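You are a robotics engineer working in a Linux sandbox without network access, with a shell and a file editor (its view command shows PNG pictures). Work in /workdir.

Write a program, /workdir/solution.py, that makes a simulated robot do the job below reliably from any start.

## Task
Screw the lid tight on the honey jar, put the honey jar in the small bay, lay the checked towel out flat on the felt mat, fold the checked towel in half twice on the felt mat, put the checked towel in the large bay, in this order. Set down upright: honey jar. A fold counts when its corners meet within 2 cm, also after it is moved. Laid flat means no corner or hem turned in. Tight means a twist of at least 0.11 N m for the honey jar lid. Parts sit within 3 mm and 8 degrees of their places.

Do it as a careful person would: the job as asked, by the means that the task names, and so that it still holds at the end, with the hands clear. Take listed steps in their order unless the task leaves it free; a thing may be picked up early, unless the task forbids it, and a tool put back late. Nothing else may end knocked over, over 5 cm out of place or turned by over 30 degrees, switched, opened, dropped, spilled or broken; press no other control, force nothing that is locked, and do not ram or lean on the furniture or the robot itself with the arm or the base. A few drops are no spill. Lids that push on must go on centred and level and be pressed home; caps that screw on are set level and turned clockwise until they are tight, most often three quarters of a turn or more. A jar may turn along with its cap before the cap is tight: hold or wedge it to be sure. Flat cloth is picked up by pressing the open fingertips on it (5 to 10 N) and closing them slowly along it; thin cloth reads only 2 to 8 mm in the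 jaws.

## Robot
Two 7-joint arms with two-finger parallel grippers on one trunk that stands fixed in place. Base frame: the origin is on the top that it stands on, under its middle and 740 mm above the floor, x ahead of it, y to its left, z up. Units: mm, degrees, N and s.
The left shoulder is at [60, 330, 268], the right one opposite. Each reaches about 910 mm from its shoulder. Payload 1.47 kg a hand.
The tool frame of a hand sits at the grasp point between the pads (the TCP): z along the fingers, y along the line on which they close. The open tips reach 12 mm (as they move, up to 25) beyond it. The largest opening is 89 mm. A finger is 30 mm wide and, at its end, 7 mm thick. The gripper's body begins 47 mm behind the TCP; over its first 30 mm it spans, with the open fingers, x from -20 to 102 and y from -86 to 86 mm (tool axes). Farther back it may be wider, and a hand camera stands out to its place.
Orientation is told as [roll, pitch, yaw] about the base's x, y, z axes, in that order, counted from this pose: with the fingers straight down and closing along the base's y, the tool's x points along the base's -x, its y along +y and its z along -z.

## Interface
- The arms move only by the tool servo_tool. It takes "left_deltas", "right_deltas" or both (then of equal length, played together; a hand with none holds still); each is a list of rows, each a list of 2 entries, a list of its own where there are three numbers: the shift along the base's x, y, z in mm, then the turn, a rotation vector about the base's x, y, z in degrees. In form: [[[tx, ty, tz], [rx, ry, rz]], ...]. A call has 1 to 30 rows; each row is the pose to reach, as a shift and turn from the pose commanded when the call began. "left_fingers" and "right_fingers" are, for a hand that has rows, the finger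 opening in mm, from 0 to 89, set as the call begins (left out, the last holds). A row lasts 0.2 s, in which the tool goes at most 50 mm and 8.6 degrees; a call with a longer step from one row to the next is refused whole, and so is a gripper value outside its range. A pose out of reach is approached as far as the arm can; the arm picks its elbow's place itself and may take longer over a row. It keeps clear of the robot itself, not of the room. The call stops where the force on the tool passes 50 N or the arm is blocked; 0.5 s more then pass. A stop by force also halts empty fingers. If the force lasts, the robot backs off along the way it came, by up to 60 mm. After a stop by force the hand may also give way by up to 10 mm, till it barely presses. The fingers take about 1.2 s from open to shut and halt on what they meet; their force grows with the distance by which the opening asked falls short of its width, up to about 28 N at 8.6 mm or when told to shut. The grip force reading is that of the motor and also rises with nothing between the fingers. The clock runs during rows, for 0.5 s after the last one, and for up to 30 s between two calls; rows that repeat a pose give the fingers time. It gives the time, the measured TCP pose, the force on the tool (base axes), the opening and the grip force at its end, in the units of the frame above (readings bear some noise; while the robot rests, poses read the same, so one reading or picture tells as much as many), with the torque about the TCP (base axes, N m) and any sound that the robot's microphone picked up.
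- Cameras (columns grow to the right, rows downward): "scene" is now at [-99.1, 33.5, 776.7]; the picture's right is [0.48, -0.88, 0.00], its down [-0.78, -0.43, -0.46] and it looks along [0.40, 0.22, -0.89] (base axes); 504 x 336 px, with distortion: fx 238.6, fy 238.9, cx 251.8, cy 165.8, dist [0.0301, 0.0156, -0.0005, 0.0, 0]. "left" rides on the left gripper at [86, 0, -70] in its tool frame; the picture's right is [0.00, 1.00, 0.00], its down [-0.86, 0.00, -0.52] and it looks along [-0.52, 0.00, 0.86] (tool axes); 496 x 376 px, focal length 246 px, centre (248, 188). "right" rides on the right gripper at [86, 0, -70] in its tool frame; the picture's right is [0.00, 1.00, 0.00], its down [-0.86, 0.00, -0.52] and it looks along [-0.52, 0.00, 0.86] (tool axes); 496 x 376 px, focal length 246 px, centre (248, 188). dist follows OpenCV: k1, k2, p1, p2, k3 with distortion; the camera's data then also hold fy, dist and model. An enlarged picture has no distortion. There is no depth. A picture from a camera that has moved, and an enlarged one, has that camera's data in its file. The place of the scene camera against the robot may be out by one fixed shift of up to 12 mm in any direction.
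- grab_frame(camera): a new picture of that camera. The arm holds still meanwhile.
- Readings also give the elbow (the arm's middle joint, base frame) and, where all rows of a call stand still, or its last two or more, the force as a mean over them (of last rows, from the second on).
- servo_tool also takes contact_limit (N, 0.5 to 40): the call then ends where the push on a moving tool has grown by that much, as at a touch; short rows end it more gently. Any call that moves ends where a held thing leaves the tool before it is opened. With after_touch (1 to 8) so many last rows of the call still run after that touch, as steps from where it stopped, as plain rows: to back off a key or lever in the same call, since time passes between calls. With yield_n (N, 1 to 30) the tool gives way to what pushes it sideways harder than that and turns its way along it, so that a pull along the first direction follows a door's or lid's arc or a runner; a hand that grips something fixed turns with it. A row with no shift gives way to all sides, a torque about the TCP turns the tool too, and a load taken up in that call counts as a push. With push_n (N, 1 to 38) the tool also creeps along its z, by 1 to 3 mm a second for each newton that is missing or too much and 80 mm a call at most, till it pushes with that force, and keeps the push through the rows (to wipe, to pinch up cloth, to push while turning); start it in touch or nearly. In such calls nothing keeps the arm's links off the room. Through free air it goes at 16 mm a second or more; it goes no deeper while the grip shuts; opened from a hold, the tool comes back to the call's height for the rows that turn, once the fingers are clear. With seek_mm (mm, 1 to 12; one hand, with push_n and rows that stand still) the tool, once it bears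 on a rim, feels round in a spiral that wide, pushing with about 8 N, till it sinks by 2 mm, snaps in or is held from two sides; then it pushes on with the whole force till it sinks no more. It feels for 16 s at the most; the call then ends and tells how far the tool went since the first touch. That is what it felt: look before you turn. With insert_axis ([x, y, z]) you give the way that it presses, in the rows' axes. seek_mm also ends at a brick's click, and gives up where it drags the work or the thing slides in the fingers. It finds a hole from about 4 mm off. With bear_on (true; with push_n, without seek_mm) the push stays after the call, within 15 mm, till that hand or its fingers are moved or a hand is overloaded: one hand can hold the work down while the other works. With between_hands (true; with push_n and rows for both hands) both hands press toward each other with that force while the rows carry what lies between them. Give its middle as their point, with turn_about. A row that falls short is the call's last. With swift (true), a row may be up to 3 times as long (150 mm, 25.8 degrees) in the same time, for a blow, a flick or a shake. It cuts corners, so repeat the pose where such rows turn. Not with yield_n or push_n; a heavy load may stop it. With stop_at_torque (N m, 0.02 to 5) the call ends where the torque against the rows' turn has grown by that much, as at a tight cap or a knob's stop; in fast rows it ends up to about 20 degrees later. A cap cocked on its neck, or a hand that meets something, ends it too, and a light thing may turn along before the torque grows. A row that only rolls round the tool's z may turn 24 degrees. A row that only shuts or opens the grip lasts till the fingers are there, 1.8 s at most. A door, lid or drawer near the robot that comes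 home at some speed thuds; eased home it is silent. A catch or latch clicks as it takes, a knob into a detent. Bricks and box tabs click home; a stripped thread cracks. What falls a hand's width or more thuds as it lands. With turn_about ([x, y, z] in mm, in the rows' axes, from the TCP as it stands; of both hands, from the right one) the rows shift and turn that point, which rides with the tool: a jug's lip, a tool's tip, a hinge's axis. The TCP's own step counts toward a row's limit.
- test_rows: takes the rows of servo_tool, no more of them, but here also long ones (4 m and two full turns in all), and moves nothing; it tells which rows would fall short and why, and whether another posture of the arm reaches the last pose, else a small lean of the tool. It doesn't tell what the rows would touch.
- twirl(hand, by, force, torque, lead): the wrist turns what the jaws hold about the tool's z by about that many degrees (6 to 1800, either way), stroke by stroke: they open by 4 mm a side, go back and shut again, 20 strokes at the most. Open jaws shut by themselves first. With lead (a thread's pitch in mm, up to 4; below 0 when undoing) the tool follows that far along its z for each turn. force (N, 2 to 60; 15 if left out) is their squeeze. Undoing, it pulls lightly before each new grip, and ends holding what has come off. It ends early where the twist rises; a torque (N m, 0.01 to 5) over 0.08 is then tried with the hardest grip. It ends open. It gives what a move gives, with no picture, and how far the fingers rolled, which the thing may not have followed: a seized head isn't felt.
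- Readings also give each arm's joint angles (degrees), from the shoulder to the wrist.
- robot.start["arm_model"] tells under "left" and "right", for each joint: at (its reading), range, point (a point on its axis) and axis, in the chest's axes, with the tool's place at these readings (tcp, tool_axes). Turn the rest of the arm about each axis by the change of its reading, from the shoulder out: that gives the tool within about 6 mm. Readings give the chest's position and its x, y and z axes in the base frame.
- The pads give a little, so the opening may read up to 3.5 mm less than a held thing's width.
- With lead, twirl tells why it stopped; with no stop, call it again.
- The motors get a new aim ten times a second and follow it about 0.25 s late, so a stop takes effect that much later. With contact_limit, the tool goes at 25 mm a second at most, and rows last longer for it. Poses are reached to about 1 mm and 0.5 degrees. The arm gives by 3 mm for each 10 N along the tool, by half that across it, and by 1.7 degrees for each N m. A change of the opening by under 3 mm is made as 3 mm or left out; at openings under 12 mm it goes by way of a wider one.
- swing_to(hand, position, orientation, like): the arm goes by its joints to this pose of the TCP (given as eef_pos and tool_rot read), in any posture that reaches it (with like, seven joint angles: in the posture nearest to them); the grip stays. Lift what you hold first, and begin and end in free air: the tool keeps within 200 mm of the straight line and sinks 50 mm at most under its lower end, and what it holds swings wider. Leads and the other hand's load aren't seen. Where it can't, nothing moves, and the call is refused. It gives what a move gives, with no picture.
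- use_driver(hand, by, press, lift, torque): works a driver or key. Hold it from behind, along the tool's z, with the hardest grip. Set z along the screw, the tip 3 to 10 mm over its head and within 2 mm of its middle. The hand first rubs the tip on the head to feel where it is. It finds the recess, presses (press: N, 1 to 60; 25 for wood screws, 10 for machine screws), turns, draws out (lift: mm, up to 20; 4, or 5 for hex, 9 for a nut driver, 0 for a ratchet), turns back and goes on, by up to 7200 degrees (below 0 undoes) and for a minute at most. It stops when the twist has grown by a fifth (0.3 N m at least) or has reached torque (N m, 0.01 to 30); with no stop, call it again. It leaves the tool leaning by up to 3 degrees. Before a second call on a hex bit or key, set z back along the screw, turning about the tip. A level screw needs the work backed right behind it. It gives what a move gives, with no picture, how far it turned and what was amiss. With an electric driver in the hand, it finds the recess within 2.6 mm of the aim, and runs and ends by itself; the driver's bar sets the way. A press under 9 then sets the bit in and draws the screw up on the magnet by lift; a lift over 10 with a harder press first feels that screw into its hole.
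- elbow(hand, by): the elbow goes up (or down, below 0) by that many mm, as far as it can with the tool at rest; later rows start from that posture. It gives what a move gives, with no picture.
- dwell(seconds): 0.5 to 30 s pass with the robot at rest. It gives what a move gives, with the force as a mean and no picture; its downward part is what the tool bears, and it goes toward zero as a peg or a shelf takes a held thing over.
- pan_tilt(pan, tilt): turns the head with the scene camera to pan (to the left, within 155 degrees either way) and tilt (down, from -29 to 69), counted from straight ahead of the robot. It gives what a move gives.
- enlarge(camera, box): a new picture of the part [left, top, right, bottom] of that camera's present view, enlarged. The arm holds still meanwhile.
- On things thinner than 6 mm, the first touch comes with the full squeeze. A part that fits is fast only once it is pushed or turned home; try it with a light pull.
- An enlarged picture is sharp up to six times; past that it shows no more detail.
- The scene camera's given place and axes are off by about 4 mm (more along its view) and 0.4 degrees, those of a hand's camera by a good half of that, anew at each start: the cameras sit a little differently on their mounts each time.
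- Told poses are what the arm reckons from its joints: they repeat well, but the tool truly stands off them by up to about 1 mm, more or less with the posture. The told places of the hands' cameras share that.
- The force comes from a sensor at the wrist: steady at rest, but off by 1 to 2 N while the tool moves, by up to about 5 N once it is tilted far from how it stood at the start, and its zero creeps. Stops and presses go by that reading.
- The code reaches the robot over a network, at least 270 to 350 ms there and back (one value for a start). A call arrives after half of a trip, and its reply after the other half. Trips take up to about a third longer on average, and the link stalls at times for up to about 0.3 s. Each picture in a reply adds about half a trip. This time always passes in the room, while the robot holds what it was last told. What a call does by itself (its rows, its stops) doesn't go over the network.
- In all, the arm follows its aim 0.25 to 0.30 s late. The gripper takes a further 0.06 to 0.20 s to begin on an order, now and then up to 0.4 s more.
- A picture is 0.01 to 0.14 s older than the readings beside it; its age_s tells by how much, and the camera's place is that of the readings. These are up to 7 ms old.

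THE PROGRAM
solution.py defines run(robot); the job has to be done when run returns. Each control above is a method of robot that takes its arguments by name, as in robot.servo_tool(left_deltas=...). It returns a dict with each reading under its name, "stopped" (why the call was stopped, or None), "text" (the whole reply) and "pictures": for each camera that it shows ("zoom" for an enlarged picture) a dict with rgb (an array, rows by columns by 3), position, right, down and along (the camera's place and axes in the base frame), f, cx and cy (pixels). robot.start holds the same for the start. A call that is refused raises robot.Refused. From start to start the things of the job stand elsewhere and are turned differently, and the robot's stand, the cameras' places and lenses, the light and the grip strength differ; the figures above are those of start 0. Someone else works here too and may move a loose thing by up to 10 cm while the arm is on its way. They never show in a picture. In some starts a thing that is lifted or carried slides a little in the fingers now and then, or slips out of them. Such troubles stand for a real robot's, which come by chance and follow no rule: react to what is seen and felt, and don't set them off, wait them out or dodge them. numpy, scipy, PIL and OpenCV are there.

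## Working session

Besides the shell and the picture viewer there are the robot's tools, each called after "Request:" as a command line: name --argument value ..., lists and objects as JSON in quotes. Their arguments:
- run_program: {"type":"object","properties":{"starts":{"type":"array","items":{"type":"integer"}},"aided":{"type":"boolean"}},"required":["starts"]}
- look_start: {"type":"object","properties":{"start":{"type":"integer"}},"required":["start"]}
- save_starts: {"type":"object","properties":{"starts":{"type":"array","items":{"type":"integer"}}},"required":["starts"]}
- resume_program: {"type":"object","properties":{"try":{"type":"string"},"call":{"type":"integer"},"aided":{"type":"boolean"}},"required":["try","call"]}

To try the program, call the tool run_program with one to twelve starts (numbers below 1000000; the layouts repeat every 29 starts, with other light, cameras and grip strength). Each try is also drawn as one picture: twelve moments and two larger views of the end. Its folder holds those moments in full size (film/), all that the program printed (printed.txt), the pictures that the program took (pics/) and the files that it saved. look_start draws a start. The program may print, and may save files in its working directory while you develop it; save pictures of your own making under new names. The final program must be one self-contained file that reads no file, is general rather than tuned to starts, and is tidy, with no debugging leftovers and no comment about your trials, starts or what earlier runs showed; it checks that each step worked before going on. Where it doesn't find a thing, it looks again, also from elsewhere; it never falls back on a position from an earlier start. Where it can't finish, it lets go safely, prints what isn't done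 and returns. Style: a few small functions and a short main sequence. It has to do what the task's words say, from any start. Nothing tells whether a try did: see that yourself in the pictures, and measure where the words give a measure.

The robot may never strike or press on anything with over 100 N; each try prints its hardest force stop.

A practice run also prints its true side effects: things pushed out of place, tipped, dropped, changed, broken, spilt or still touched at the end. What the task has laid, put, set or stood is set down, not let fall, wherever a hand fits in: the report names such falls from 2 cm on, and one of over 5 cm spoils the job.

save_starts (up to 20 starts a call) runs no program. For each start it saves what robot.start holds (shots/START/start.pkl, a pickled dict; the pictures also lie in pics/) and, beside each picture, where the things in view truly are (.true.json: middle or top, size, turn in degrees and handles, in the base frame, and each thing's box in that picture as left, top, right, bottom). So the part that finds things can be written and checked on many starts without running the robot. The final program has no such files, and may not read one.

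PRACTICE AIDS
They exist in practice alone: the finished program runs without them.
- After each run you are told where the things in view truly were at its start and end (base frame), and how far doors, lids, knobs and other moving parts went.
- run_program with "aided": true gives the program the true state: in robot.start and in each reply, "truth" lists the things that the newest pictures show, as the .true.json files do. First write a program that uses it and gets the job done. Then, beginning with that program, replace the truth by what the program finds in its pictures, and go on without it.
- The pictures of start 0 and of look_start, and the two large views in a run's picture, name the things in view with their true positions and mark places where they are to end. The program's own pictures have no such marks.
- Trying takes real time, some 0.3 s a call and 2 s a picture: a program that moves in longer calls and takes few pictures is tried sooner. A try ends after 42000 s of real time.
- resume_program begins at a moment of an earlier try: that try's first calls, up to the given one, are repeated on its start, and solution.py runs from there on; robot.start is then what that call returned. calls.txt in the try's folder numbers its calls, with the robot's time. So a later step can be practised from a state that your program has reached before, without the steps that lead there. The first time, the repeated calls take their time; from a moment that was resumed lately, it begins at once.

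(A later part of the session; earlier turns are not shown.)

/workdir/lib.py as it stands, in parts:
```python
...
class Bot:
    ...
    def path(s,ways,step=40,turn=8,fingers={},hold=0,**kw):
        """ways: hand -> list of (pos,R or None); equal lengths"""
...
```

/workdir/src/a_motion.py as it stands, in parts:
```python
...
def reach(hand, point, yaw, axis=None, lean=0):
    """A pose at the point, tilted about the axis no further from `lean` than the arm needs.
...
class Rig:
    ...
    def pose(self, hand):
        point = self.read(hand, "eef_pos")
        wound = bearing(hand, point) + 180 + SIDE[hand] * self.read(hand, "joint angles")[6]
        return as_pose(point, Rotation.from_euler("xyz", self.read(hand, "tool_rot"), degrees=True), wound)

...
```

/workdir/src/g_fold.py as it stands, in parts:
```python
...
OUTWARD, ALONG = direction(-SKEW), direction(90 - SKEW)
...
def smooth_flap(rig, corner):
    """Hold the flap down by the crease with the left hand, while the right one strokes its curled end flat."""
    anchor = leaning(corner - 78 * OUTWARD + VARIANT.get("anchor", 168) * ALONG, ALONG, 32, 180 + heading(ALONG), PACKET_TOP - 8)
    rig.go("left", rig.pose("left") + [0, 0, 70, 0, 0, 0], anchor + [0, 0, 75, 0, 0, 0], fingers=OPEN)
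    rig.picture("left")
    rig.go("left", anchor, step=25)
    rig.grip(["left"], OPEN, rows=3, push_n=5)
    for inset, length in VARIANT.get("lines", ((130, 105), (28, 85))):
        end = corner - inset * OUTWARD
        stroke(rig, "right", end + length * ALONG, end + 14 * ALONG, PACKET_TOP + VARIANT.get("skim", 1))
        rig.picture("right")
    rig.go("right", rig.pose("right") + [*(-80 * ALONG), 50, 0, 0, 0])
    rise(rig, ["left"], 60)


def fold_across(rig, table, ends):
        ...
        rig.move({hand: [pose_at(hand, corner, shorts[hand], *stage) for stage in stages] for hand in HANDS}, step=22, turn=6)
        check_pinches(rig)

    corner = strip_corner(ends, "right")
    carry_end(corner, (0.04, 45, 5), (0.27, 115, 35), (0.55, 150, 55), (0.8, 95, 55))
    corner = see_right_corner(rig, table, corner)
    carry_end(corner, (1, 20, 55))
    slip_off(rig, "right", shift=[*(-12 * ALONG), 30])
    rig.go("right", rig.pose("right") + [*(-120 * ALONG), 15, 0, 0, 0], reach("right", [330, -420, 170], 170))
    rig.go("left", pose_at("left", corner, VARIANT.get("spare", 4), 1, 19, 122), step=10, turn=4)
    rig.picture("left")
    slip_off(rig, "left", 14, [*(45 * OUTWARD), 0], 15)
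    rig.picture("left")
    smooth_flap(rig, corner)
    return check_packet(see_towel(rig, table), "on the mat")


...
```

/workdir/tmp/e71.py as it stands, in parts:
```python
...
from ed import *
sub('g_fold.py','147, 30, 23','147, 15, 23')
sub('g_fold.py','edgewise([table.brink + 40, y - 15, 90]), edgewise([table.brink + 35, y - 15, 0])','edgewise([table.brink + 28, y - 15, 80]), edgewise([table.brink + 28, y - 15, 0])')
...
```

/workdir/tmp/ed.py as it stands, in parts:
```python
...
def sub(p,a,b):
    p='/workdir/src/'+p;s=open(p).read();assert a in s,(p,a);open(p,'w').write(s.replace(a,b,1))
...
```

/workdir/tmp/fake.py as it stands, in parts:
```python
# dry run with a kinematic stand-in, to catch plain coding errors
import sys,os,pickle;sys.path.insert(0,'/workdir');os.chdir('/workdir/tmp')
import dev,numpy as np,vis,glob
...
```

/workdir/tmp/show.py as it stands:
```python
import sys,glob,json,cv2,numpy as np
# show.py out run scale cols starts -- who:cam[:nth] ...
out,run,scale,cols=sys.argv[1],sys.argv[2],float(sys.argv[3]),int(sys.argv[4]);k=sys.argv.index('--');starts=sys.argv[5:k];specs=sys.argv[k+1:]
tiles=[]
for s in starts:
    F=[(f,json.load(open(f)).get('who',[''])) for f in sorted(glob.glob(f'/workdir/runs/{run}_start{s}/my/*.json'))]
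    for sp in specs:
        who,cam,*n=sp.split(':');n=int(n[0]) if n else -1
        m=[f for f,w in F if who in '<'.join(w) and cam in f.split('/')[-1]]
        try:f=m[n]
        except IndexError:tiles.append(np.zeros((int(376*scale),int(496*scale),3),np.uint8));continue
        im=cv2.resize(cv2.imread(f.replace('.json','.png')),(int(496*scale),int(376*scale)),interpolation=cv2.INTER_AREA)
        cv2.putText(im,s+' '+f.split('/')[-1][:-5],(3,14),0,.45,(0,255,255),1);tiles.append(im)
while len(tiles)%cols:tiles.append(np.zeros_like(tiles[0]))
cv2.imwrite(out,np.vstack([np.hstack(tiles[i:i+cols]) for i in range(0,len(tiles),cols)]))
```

```bash
cd /workdir && python3 - <<'EOF'
import sys,re,pickle;sys.path.insert(0,'/workdir/tmp')
from ed import *
sub('g_fold.py','''rig.pose("right") + [*(-120 * ALONG), 15, 0, 0, 0], reach(''','''np.array([*(rig.pose("right")[:3] + [-15, -130, 15]), 0, 0, 235]), reach(''')
sub('g_fold.py','ALONG, 32, 180','ALONG, 27, 180')
EOF
for m in 215,110 315,260; do FINE=1 MAT=$m python3 tmp/fake.py v | grep -vE '^(near|flat|trails|span|side)' | cut -c1-130 | grep -B26 "packet on" | uniq -f1 | head -16; done
```

```text
321 slip_off r[232 -14  48  14  -8 249]q[ 57  -3   3 164  -8   3  -1]e0 d118
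322 mv2 r[228 -25  78  14  -8 249]q[ 59 -13   3 166  -2  11  -6]e0 d118
323 mv2 r[ 213 -155   93    0    0  235]q[ 47 -38   2 174   2  44  -7]e0 d187
326 mv2 r[ 330 -420  170    0    0  170]q[-18 -34   0 157   0  57  -8]e0 d397
330 mv2 l[ 337 -125   37   40  -26  158]q[ 73  51   1  79 -35  87  65]e0 d211
332 slip_off l[ 337 -125   37   40  -26  158]q[ 73  51   1  79 -35  87  65]e0 d211
333 mv2 l[ 379 -141   37   40  -26  158]q[ 70  58   1  68 -36  89  60]e0 d187
335 mv2 l[ 379 -141  107   40  -26  158]q[ 70  51   1  68 -36  95  57]e0 d185
339 mv2 l[319  52 108 -25  10 249]q[ 38  -8  -1 151  45  38  70]e0 d536
340 mv2 l[319  52  33 -25  10 249]q[ 40   6   0 149  61  29  53]e0 d536
342 smooth_flap l[319  52  33 -25  10 249]q[ 40   6   0 149  61  29  53]e0 d536
346 travel r[216 -71 140   0   0 159]q[ 59 -26   0 157   0  49  80]e0 d222
348 mv2 r[249  14  82   0   0 159]q[ 61   0   0 144   0  36  82]e0 d132
350 mv2 r[249  14  38   0   0 159]q[ 61   7   0 145   0  28  82]e0 d135
352 mv2 r[216 -71  38   0   0 159]q[ 59  -7   0 163   0  24  80]e0 d224
354 stroke r[216 -71  38   0   0 159]q[ 59  -7   0 163   0  24  80]e0 d224
326 slip_off r[335  67  48  14  -8 250]q[ 51  14   4 140   1  10 -16]e0 d131
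328 mv2 r[330  55  78  14  -8 250]q[ 51   8   4 142   3  14 -17]e0 d133
329 mv2 r[315 -75  93   0   0 235]q[ 42  -7   4 150   1  37 -11]e0 d186
332 mv2 r[ 330 -420  170    0    0  170]q[-20 -34   1 157   1  57  -9]e0 d487
336 mv2 l[437 -50  37  40 -26 158]q[ 28  58  49  87 -73 100  73]e0 d274
338 slip_off l[437 -50  37  40 -26 158]q[ 28  58  49  87 -73 100  73]e0 d274
339 mv2 l[479 -66  37  40 -26 158]q[ 30  64  48  76 -77 102  67]e0 d262
341 mv2 l[479 -66 107  40 -26 158]q[ 30  56  49  77 -72 104  63]e0 d260
344 mv2 l[419 127 108 -25  10 249]q[-28   3  47 138  35  47  61]e0 d621
346 mv2 l[419 127  33 -25  10 249]q[-27  19  46 140  27  31  63]e0 d621
348 smooth_flap l[419 127  33 -25  10 249]q[-27  19  46 140  27  31  63]e0 d621
352 travel r[316   4 140   0   0 159]q[ 53  -2   0 135   0  47  74]e0 d226
354 mv2 r[349  89  82   0   0 159]q[ 55  19   0 119   0  43  76]e0 d136
355 mv2 r[349  89  38   0   0 159]q[ 55  24   0 120   0  36  76]e0 d137
358 mv2 r[316   4  38   0   0 159]q[ 53  11   0 139   0  29  74]e0 d226
359 stroke r[316   4  38   0   0 159]q[ 53  11   0 139   0  29  74]e0 d226
```

Request:
resume_program --try "071_start63" --call 174 --aided true

```text
start 63: the program ran to its end; ended at 529 s after 82 calls; force stops 0; side effects: none; picture: runs/077_start63/film.png
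truly, at the start (base frame, mm): honey jar middle [412.0, -234.0, 31.0], turned -64.0 degrees; honey jar lid middle [390.0, -146.0, 6.0], turned -106.0 degrees; small bay top [477.0, 585.0, 6.0], turned 90.0 degrees; checked towel middle [347.0, 233.0, 24.0], its own corners [[257.0, 125.0, 4.0], [292.0, 246.0, 4.0], [417.0, 311.0, 22.0], [489.0, 189.0, 4.0]], 27% lying open; felt mat top [315.0, 160.0, 3.0], turned 90.0 degrees; large bay top [280.0, 585.0, 6.0], turned 90.0 degrees
truly, at the end (base frame, mm): honey jar middle [477.0, 586.0, 37.0], turned -26.0 degrees; honey jar lid middle [477.0, 586.0, 64.0], turned 29.0 degrees; small bay top [477.0, 587.0, 6.0], turned 90.0 degrees; checked towel middle [311.0, 619.0, 13.0], its own corners [[403.0, 522.0, 9.0], [407.0, 536.0, 9.0], [406.0, 538.0, 7.0], [402.0, 519.0, 9.0]], 24% lying open; felt mat top [315.0, 160.0, 3.0], turned 90.0 degrees; large bay top [280.0, 588.0, 6.0], turned 90.0 degrees; gift tray middle [325.0, 588.0, 20.0], turned -90.0 degrees
09:51:02
VARIANT {'slack': 45, 'stow': 1}
corners [598.  336.7] 2.4
corner [434.  -94.3] [433.  -88.6]
packet on the mat [392.2  22.4] [179.6 253.9] 0.9471026662169862
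side [array([354. , 163.4]), array([513. , 103.4])]
clamp 3.6
packet in the large bay [307.7 611.9] [173.3 216. ] 0.8561058155781325
10:03:45
```

```bash
cd /workdir && N=90 python3 tmp/f3.py 077 | cut -c1-190 | tail -n +7; grep -c "out of reach" runs/077_start63/log.txt; python3 tmp/show.py tmp/m.png 077 0.8 5 63 -- fold_across:left:2 smooth_flap:left:0 smooth_flap:right:0 smooth_flap:right:1 see_side:left:-1 clamp_packet:left:-1 draw_into:left:0 draw_into:left:1 draw_into:left:2 see_bay:left:0
```

```text
#14 rise<nip [[595,333,7],[595,335,6],[436,-89,8],[434,-90,4]] 28 {r:(5.6,[464,371,40])}
#15 carry_end [[482,30,109],[482,33,112],[436,-89,8],[434,-90,4]] 114 {l:(2.4,[483,33,116]),r:(6.0,[364,96,123])}
#16 see_right [[482,30,109],[482,33,112],[436,-89,8],[434,-90,4]] 114 {} corner [434.  -94.3] [433.  -88.6]
#17 carry_end [[456,-38,38],[456,-36,41],[437,-89,8],[434,-90,4]] 41 {l:(2.4,[456,-35,45]),r:(6.0,[340,30,49])}
#18 slip_off< [[458,-39,39],[458,-37,43],[437,-89,8],[434,-90,4]] 43 {r:(21.6,[341,29,49])}
#19 slip_off< [[458,-39,39],[458,-37,42],[437,-89,8],[434,-90,4]] 43 {r:(21.6,[333,20,77])}
#20 fold_acro [[458,-39,39],[458,-37,43],[437,-89,8],[434,-90,4]] 43 {r:(21.6,[330,-420,170])}
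#21 fold_acro [[442,-77,32],[439,-81,37],[436,-89,9],[434,-90,4]] 39 {l:(2.4,[439,-82,38])}
#22 fold_acro [[441,-77,31],[439,-80,36],[436,-89,9],[434,-90,4]] 39 {}
#23 slip_off< [[445,-78,30],[441,-78,37],[436,-89,9],[434,-90,4]] 40 {l:(13.6,[439,-82,37])}
#24 slip_off< [[445,-78,30],[442,-73,41],[436,-89,9],[434,-90,4]] 41 {l:(13.6,[481,-98,38])}
#28 smooth_fl [[445,-78,30],[442,-73,40],[436,-89,9],[434,-90,4]] 41 {l:(88.4,[420,94,32])}
#29 smooth_fl [[445,-78,30],[442,-73,41],[436,-89,9],[434,-90,4]] 41 {l:(88.4,[418,93,30])}
#33 stroke<sm [[445,-95,6],[448,-97,7],[436,-90,5],[434,-90,4]] 33 {r:(0.0,[317,-28,37])}
#38 stroke<sm [[439,-105,6],[430,-119,4],[436,-90,5],[434,-90,4]] 28 {r:(0.0,[412,-66,37])}
#39 stroke<sm [[439,-105,6],[429,-119,4],[436,-90,5],[434,-90,4]] 28 {r:(0.0,[412,-65,32])}
#40 rise<stro [[439,-105,5],[430,-118,4],[436,-90,5],[434,-90,4]] 29 {r:(0.0,[412,-66,73])}
#43 rise<smoo [[439,-105,5],[431,-117,4],[436,-90,5],[434,-90,4]] 28 {l:(88.4,[418,93,89])}
#49 look<sear [[439,-105,5],[431,-117,4],[436,-90,5],[434,-90,4]] 28 {} packet on the mat [392.2  22.4] [179.6 253.9] 0.9471026662169862
#51 look<see_ [[439,-105,5],[431,-117,4],[436,-90,5],[434,-90,4]] 28 {} side [array([354. , 163.4]), array([513. , 103.4])]
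#57 press<pin [[438,-105,5],[431,-117,4],[436,-90,5],[434,-90,4]] 29 {r:(36.0,[363,149,33])}
#58 nip<pinch [[426,-98,6],[420,-104,5],[434,-88,5],[432,-89,4]] 32 {r:(4.8,[366,150,37])}
#59 rise<nip [[427,-97,6],[420,-104,5],[434,-88,6],[432,-89,4]] 38 {r:(4.0,[363,148,46])}
#60 clamp_pac [[430,-90,6],[424,-96,5],[437,-80,6],[436,-81,4]] 88 {r:(4.0,[359,137,96])}
#61 clamp_pac [[430,-90,6],[425,-96,5],[437,-80,6],[436,-80,4]] 88 {l:(69.6,[456,149,56])}
#62 clamp_pac [[430,-89,7],[427,-92,7],[437,-80,6],[436,-80,4]] 88 {l:(69.6,[433,91,50])}
#63 clamp_pac [[430,-90,7],[426,-93,7],[437,-80,5],[436,-81,4]] 49 {r:(4.0,[364,148,51])}
#69 clamp_pac [[430,-90,6],[426,-93,6],[437,-81,5],[436,-81,4]] 64 {l:(3.6,[433,91,50])}
#70 clamp_pac [[430,-90,6],[426,-93,6],[437,-81,5],[436,-81,4]] 64 {} clamp 3.6
#71 draw_into [[454,171,6],[453,167,6],[455,183,5],[453,182,4]] 73 {l:(3.6,[346,328,58])}
#73 draw_into [[413,344,6],[412,340,6],[414,357,6],[413,356,4]] 118 {l:(3.6,[314,480,103])}
#75 draw_into [[404,520,9],[403,518,9],[407,535,9],[406,537,7]] 75 {l:(3.6,[317,693,59])}
#77 slip_off< [[403,521,9],[402,518,9],[407,536,9],[406,537,7]] 76 {l:(23.6,[317,692,60])}
#78 slip_off< [[403,522,9],[402,519,9],[407,536,9],[406,538,7]] 57 {l:(23.6,[314,745,112])}
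#82 look<see_ [[403,522,9],[402,519,9],[407,536,9],[406,538,7]] 57 {} packet in the large bay [307.7 611.9] [173.3 216. ] 0.8561058155781325
0
```

View /workdir/tmp/m.png

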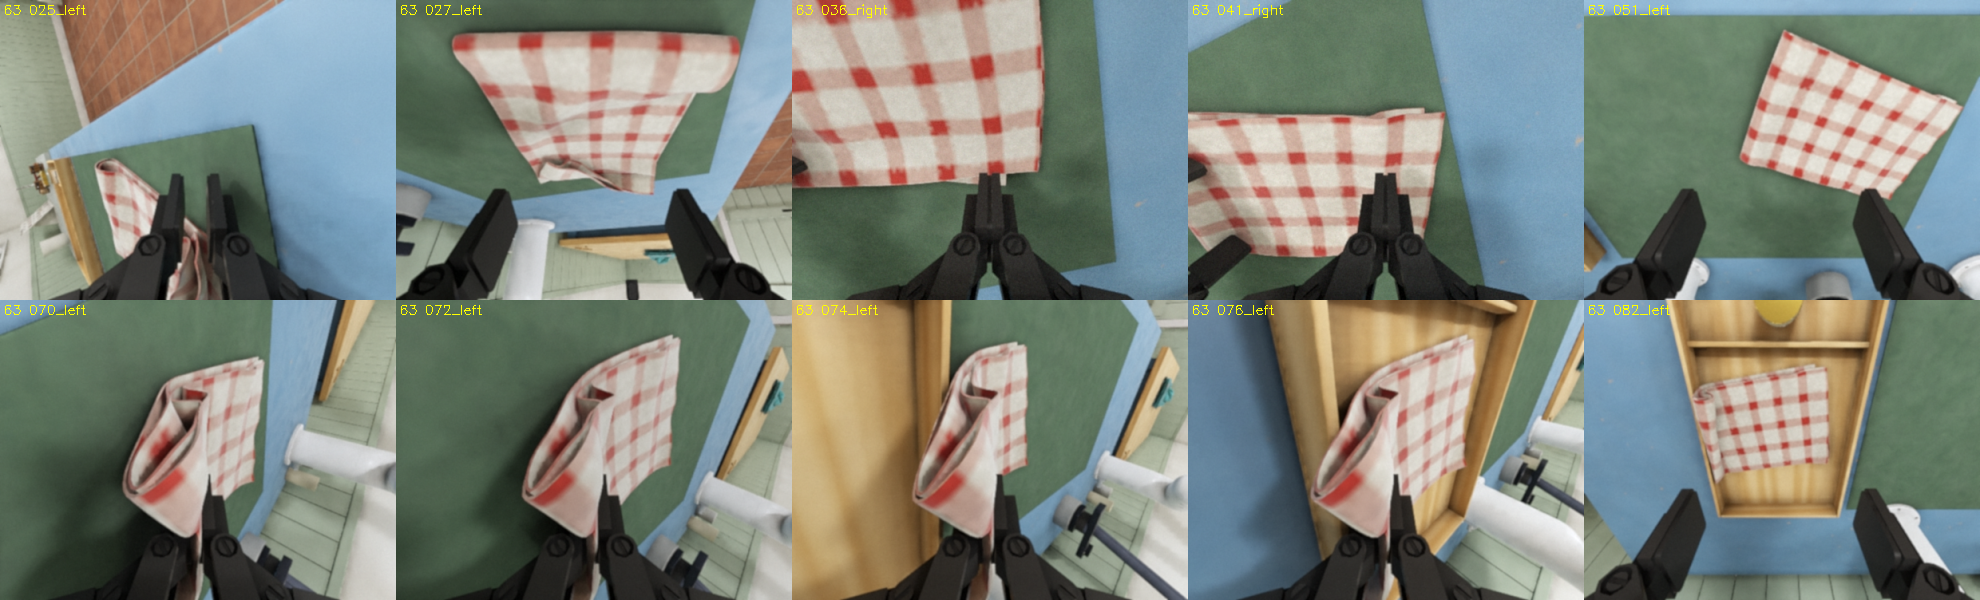

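```bash
cd /workdir && cat src/g_fold.py && cat src/h_main.py
```

```text
# ---------------------------------------------------------------- folding the towel

PACKET_SIZE = np.divide(TOWEL_SIZE, 2)
STRIP_DEPTH, SKEW, JUT, CORNER_DEPTH, CREASE_REACH = 147, 21, 24, 17, 812
OUTWARD, ALONG = direction(-SKEW), direction(90 - SKEW)
PACKET_TOP = MAT_TOP + 6 * LAYER


def see_side(rig, hand, table, near, outward, height, yaw, level=MAT_TOP):
    """The middle of the towel's side that faces outward, the way it truly faces, and the outline."""
    outline = find_towel(look(rig, hand, near, height, yaw), table, near, 1.3 * height + 40, level)
    if outline is None:
        raise Trouble("the towel was not where it had been")
    ends = [outline[np.argmax(outline @ (0.6 * outward + way * across(outward)))] for way in (1, -1)]
    middle, outward = sum(ends) / 2, across(unit(ends[1] - ends[0]))
    close = outline[(np.abs((outline - middle) @ across(outward)) < 25) & ((outline - middle) @ outward > -45)]
    if not len(close):
        raise Trouble("the towel's side is not straight")
    print("side", ends)
    return middle + outward * np.median((close - middle) @ outward), outward, outline


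def check_packet(outline, place):
    if outline is None:
        raise Trouble(f"the folded towel is not seen {place}")
    box = Box(outline)
    print("packet", place, box.centre, box.size, area(outline) / box.size.prod())
    if not box.measures(np.add(PACKET_SIZE, 11), VARIANT.get("slack", 25)):
        raise Trouble(f"the towel is not folded evenly {place}")
    return box


def draw_strip(rig, table, span):
    """Draw the hanging halves in over the table's edge, askew, until only their left corners jut over it."""
    x = table.brink + JUT - STRIP_DEPTH * OUTWARD[0] - PAD_INSET * ALONG[0]
    handy = SHOULDER["right"][1] + np.sqrt(CREASE_REACH**2 - (x - SHOULDER["right"][0]) ** 2)
    crease = np.array([x, np.clip(handy, *table.mat.centre[1] + [160, 235])])
    beyond = crease + OUTWARD * (table.brink + 20 + span * ALONG[0] - x) / OUTWARD[0]
    ways = lambda *stages: {hand: [[*(xy - (hand == "right") * span * ALONG), z] for xy, z in stages] for hand in HANDS}
    carry(rig, ways((beyond, 180), (beyond, 50)), heading(ALONG) - heading(tips(rig, "left") - tips(rig, "right")))
    carry(rig, ways((crease + 70 * OUTWARD, 30), (crease, MAT_TOP + 5)), step=25)


def fold_lengthwise(rig, table, corners):
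    """Lift the towel by the middles of its short sides, so that the halves hang together, and lay it down again.

    Tell where the ends of the crease lie.
    """
    near = [table.brink, corners[1, 1][1]]
    table.brink = find_brink(look(rig, "left", np.subtract(near, [100, 0]), CLEAR_HEIGHT, 180), near)
    for hand in HANDS:
        middle, yaw = (corners[1, SIDE[hand]] + corners[-1, SIDE[hand]]) / 2, 180 + 90 * SIDE[hand]
        middle, outward, _ = see_side(rig, hand, table, middle, SIDE[hand] * LEFTWARD, 160, yaw)
        if not pinch(rig, hand, pinching(hand, middle - PAD_INSET * outward, across(outward), yaw)):
            raise Trouble("the towel's side could not be pinched")
    draw_strip(rig, table, hang_between(rig, [*between_tips(rig)[:2], 180], span_of(rig) + 8) - 3)
    ends = {hand: tips(rig, hand)[:2] for hand in HANDS}
    release(rig, HANDS, 24)
    return ends


def strip_corner(ends, hand):
    """Where the strip's two corners at that hand's end are due."""
    return ends[hand] + STRIP_DEPTH * OUTWARD + SIDE[hand] * PAD_INSET * ALONG


def see_right_corner(rig, table, due):
    """Where the left hand's camera sees the strip's right corners, if that is about where they are due."""
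    outline = find_towel(dict(rig.picture("left"), fingers=[]), table, due - 40 * (OUTWARD - ALONG), 130, MAT_TOP + 2)
    seen = None if outline is None else corner_near(outline, due, OUTWARD, -ALONG)
    print("corner", due, seen)
    return due if seen is None else seen


def edgewise(point):
    """The pose of the left hand that points to the right, camera outward, with the inner corner of its fingers here."""
    pose = np.array([0, 0, 0, *(75 * direction(168)), 168])
    return pose + np.append(point - tool_axes(pose) @ [-FINGER_HALF_WIDTH, 0, FINGER_REACH], [0, 0, 0])


def clamp_corners(rig, table, corner):
    """Take the jutting corners flat between the left pads."""
    beside = lambda out, back, z: edgewise([table.brink + out, corner[1] - CORNER_DEPTH + back, z])
    rig.go("left", placed(rig.pose("left"), z=CLEAR_HEIGHT), reach("left", [table.brink - 30, corner[1] + 15, 170], 180), fingers=60)
    rig.go("left", beside(45, 15, 90), beside(40, 15, 0))
    rig.go("left", beside(3, 0, 0), contact_limit=3, may_stop=True)
    rig.grip(["left"], 0)
    pose = rig.pose("left")
    rig.pinched["left"] = np.array([(np.append(corner, 0) - pose[:3]) @ tool_axes(pose)[:, 0], 0, FINGER_REACH])
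    print("corners", corner, rig.width("left"))
    if rig.width("left") < 1.8:
        raise Trouble("the towel's corners could not be gripped")


def pinch_crease(rig, end):
    """Pinch the crease with the right hand where the left one held it."""
    lean = np.clip((radius("right", end) - 700) / 4.2, 12, 38)
    low = leaning(end - 8 * ALONG + 4 * OUTWARD, -ALONG, lean, 180 + heading(ALONG))
    low[3:5] -= 3 * ALONG
    rig.go("right", rig.pose("right") + [0, 0, 40, 0, 0, 0], placed(low, z=low[2] + 75), turn=8.5)
    if not any(pinch(rig, "right", low, opening) for opening in (48, 62)):
        raise Trouble("the towel's crease could not be pinched")


def smooth_flap(rig, corner):
    """Hold the flap down by the crease with the left hand, while the right one strokes its curled end flat."""
    anchor = leaning(corner - 78 * OUTWARD + VARIANT.get("anchor", 168) * ALONG, ALONG, 27, 180 + heading(ALONG), PACKET_TOP - 8)
    rig.go("left", rig.pose("left") + [0, 0, 70, 0, 0, 0], anchor + [0, 0, 75, 0, 0, 0], fingers=OPEN)
    rig.picture("left")
    rig.go("left", anchor, step=25)
    rig.grip(["left"], OPEN, rows=3, push_n=5)
    for inset, length in VARIANT.get("lines", ((130, 105), (28, 85))):
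        end = corner - inset * OUTWARD
        stroke(rig, "right", end + length * ALONG, end + 14 * ALONG, PACKET_TOP + VARIANT.get("skim", 1))
        rig.picture("right")
    rig.go("right", rig.pose("right") + [*(-80 * ALONG), 50, 0, 0, 0])
    rise(rig, ["left"], 60)


def fold_across(rig, table, ends):
    """Carry the strip's left end over to its right end."""
    clamp_corners(rig, table, strip_corner(ends, "left"))
    pinch_crease(rig, ends["left"])
    poses, starts = {hand: rig.pose(hand) for hand in HANDS}, {hand: tips(rig, hand)[:2] for hand in HANDS}
    mirrored = {hand: np.array([0.98, -1]) * ([OUTWARD, ALONG] @ (starts[hand] - strip_corner(ends, "left"))) for hand in HANDS}
    shorts = {"left": VARIANT.get("lag", 28), "right": VARIANT.get("short", 62)}

    def pose_at(hand, corner, short, share, z, turn):
        goal = corner + (mirrored[hand] + [VARIANT.get("out", 5), short]) @ [OUTWARD, ALONG]
        turn = turn if hand == "left" else min(2 * share, 1) * (VARIANT.get("lean", 16) - np.linalg.norm(poses[hand][3:5]))
        turned = swivel(poses[hand], poses[hand][:3], poses[hand][:3], [*(turn * OUTWARD), 0])
        return tips_at(turned, starts[hand] + share * (goal - starts[hand]), z, rig.pinched[hand])

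    def carry_end(corner, *stages):
        rig.move({hand: [pose_at(hand, corner, shorts[hand], *stage) for stage in stages] for hand in HANDS}, step=22, turn=6)
        check_pinches(rig)

    corner = strip_corner(ends, "right")
    carry_end(corner, (0.04, 45, 5), (0.27, 115, 35), (0.55, 150, 55), (0.8, 95, 55))
    corner = see_right_corner(rig, table, corner)
    carry_end(corner, (1, 20, 55))
    slip_off(rig, "right", shift=[*(-12 * ALONG), 30])
    rig.go("right", np.array([*(rig.pose("right")[:3] + [-15, -130, 15]), 0, 0, 235]), reach("right", [330, -420, 170], 170))
    rig.go("left", pose_at("left", corner, VARIANT.get("spare", 4), 1, 19, 122), step=10, turn=4)
    rig.picture("left")
    slip_off(rig, "left", 14, [*(45 * OUTWARD), 0], 15)
    rig.picture("left")
    smooth_flap(rig, corner)
    return check_packet(see_towel(rig, table), "on the mat")


# ---------------------------------------------------------------- stowing the towel

CLAMP_OPENING, CLAMP_ASIDE, CLAMP_DEPTH, TRAIL = 70, 15, 32, 140


def slanted(point, facing, slant, part=TIP_MIDDLE):
    """The pose whose wrist leans the way the packet's crease faces, with that part of the fingers at the point."""
    pose = np.array([0, 0, 0, *(slant * across(facing)), 90 + heading(facing)])
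    return pose + np.append(point - tool_axes(pose) @ part, [0, 0, 0])


def pinch_crease_end(rig, corner, facing):
    """Pinch the packet's corner where all its layers join; the right hand comes in from the robot's side."""
    inward = -across(facing)
    for opening in (36, 46, 56):
        low = leaning(corner + 9 * inward - (opening / 2 - 8) * facing, -inward, 22, 360 + heading(inward))
        if np.linalg.norm(low[:3] - rig.pose("right")[:3]) > 100:
            travel(rig, "right", low + [-60, -120, 120, 0, 0, 0])
            rig.go("right", low + [-25, 0, 75, 0, 0, 0], fingers=opening)
        press(rig, "right", low, opening, PINCH_FORCE)
        if nip(rig, "right", -VARIANT.get("follow", 0) * facing):
            return
    raise Trouble("the folded towel's corner could not be pinched")


def clamp_packet(rig, table, packet):
    """Take all four layers flat between the left pads, while the right hand raises the crease by one end."""
    crease, facing, outline = see_side(rig, "left", table, packet.centre + 90 * ALONG, ALONG, 170, 180, 9)
    spot, lower_finger = crease - CLAMP_ASIDE * across(facing), [0, -CLAMP_OPENING / 2 - 7, FINGER_REACH - 7]
    scoop = lambda inset, z: slanted([*(spot - inset * facing), z], facing, 52, lower_finger)
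    rig.go("left", scoop(-70, 90), fingers=CLAMP_OPENING)
    pinch_crease_end(rig, tip_of(outline, 0.8 * facing + across(facing))[0], facing)
    pinched = rig.pose("right")
    rig.go("right", pinched + [*(-12 * facing), 50, 0, 0, 0], step=20)
    check_pinches(rig)
    rig.go("left", scoop(-30, MAT_TOP + 10))
    rig.go("left", scoop(-15, MAT_TOP + 3), scoop(CLAMP_DEPTH, MAT_TOP + 3), step=12)
    rig.go("right", placed(pinched, z=pinched[2] + 5), step=15)
    slip_off(rig, "right")
    rig.go("right", rig.pose("right") + [-30, -150, 50, 0, 0, 0])
    park(rig, "right")
    rig.grip(["left"], 0)
    rig.picture("left")
    rig.pinched["left"] = TIP_MIDDLE
    print("clamp", rig.width("left"))
    if rig.width("left") < 2:
        raise Trouble("the folded towel could not be gripped")
    return facing


def draw_into_bay(rig, tray, facing):
    """Draw the packet along the table and over the wall into the large bay, so that its layers stay one on another."""
    wall, start = -TRAY_SIZE[1] / 2, tips(rig, "left")[:2]
    lane, high = VARIANT.get("lane", -8), VARIANT.get("high", 85)
    stages = [[*(start + 15 * facing), 34], [*(0.7 * tray.at(lane, wall - 50) + 0.3 * start), 40], [*tray.at(lane, wall - 50), high],
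              [*tray.at(lane, wall + 50), high], [*tray.at(lane, wall + VARIANT.get("end", 212)), VARIANT.get("drop", 42)]]
    tail, poses = start - TRAIL * facing, []
    for point in np.vstack([np.linspace(*pair, 5)[1:] for pair in zip(stages, stages[1:])]):
        facing = unit(point[:2] - tail)
        tail = point[:2] - TRAIL * facing
        poses.append(slanted(point, facing, VARIANT.get("slant", 45)))
    for part in (poses[:4], poses[4:10], poses[10:]):
        rig.go("left", *part, step=22)
        rig.picture("left")
    check_pinches(rig)
    slip_off(rig, "left", 24)
    check_packet(see_bay(rig, tray), "in the large bay")
# ---------------------------------------------------------------- the job

LAST_TRY_BY = 1500


def put_jar_back(rig, hand):
    withdraw(rig, hand)
    start, here = rig.taken[hand], rig.pose(hand)
    rig.go(hand, placed(here, z=165), placed(start, [400, (here[1] + start[1]) / 2], 165), placed(start, z=165))
    set_down(rig, hand, "jar", start)


def let_go(rig):
    """Put down whatever the hands hold, and raise them."""
    with suppress(Trouble):
        for hand in [hand for hand in rig.taken if holds_jar(rig, hand)]:
            put_jar_back(rig, hand)
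        put_towel_back(rig)
    rig.pinched.clear()
    for hand in HANDS:
        with suppress(Trouble):
            open_up(rig, hand)


def keep_trying(rig, tries, step, *args):
    """Do a step; after trouble let go and begin it anew."""
    for left in reversed(range(tries)):
        try:
            return step(rig, *args)
        except Trouble as trouble:
            print(f"{step.__name__}: {trouble}")
            let_go(rig)
            if not left or rig.state["time"] > LAST_TRY_BY:
                raise


def fold_and_stow(rig, table):
    ends = fold_lengthwise(rig, table, spread(rig, table))
    packet = fold_across(rig, table, ends)
    table.tray = locate_tray(rig, table.tray.centre)
    draw_into_bay(rig, table.tray, clamp_packet(rig, table, packet))


def run(robot):
    rig = Rig(robot)
    to_do = ["screwing the lid tight", "putting the jar in the small bay", "folding the towel and putting it in the large bay"]
    try:
        table = keep_trying(rig, 2, survey)
        jar = keep_trying(rig, 5, close_jar, table)
        to_do.pop(0)
        keep_trying(rig, 3, stow_jar, table, jar)
        to_do.pop(0)
        keep_trying(rig, 5, fold_and_stow, table)
        print("The job is done.")
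    except Trouble:
        print("Not done:", "; ".join(to_do))
```

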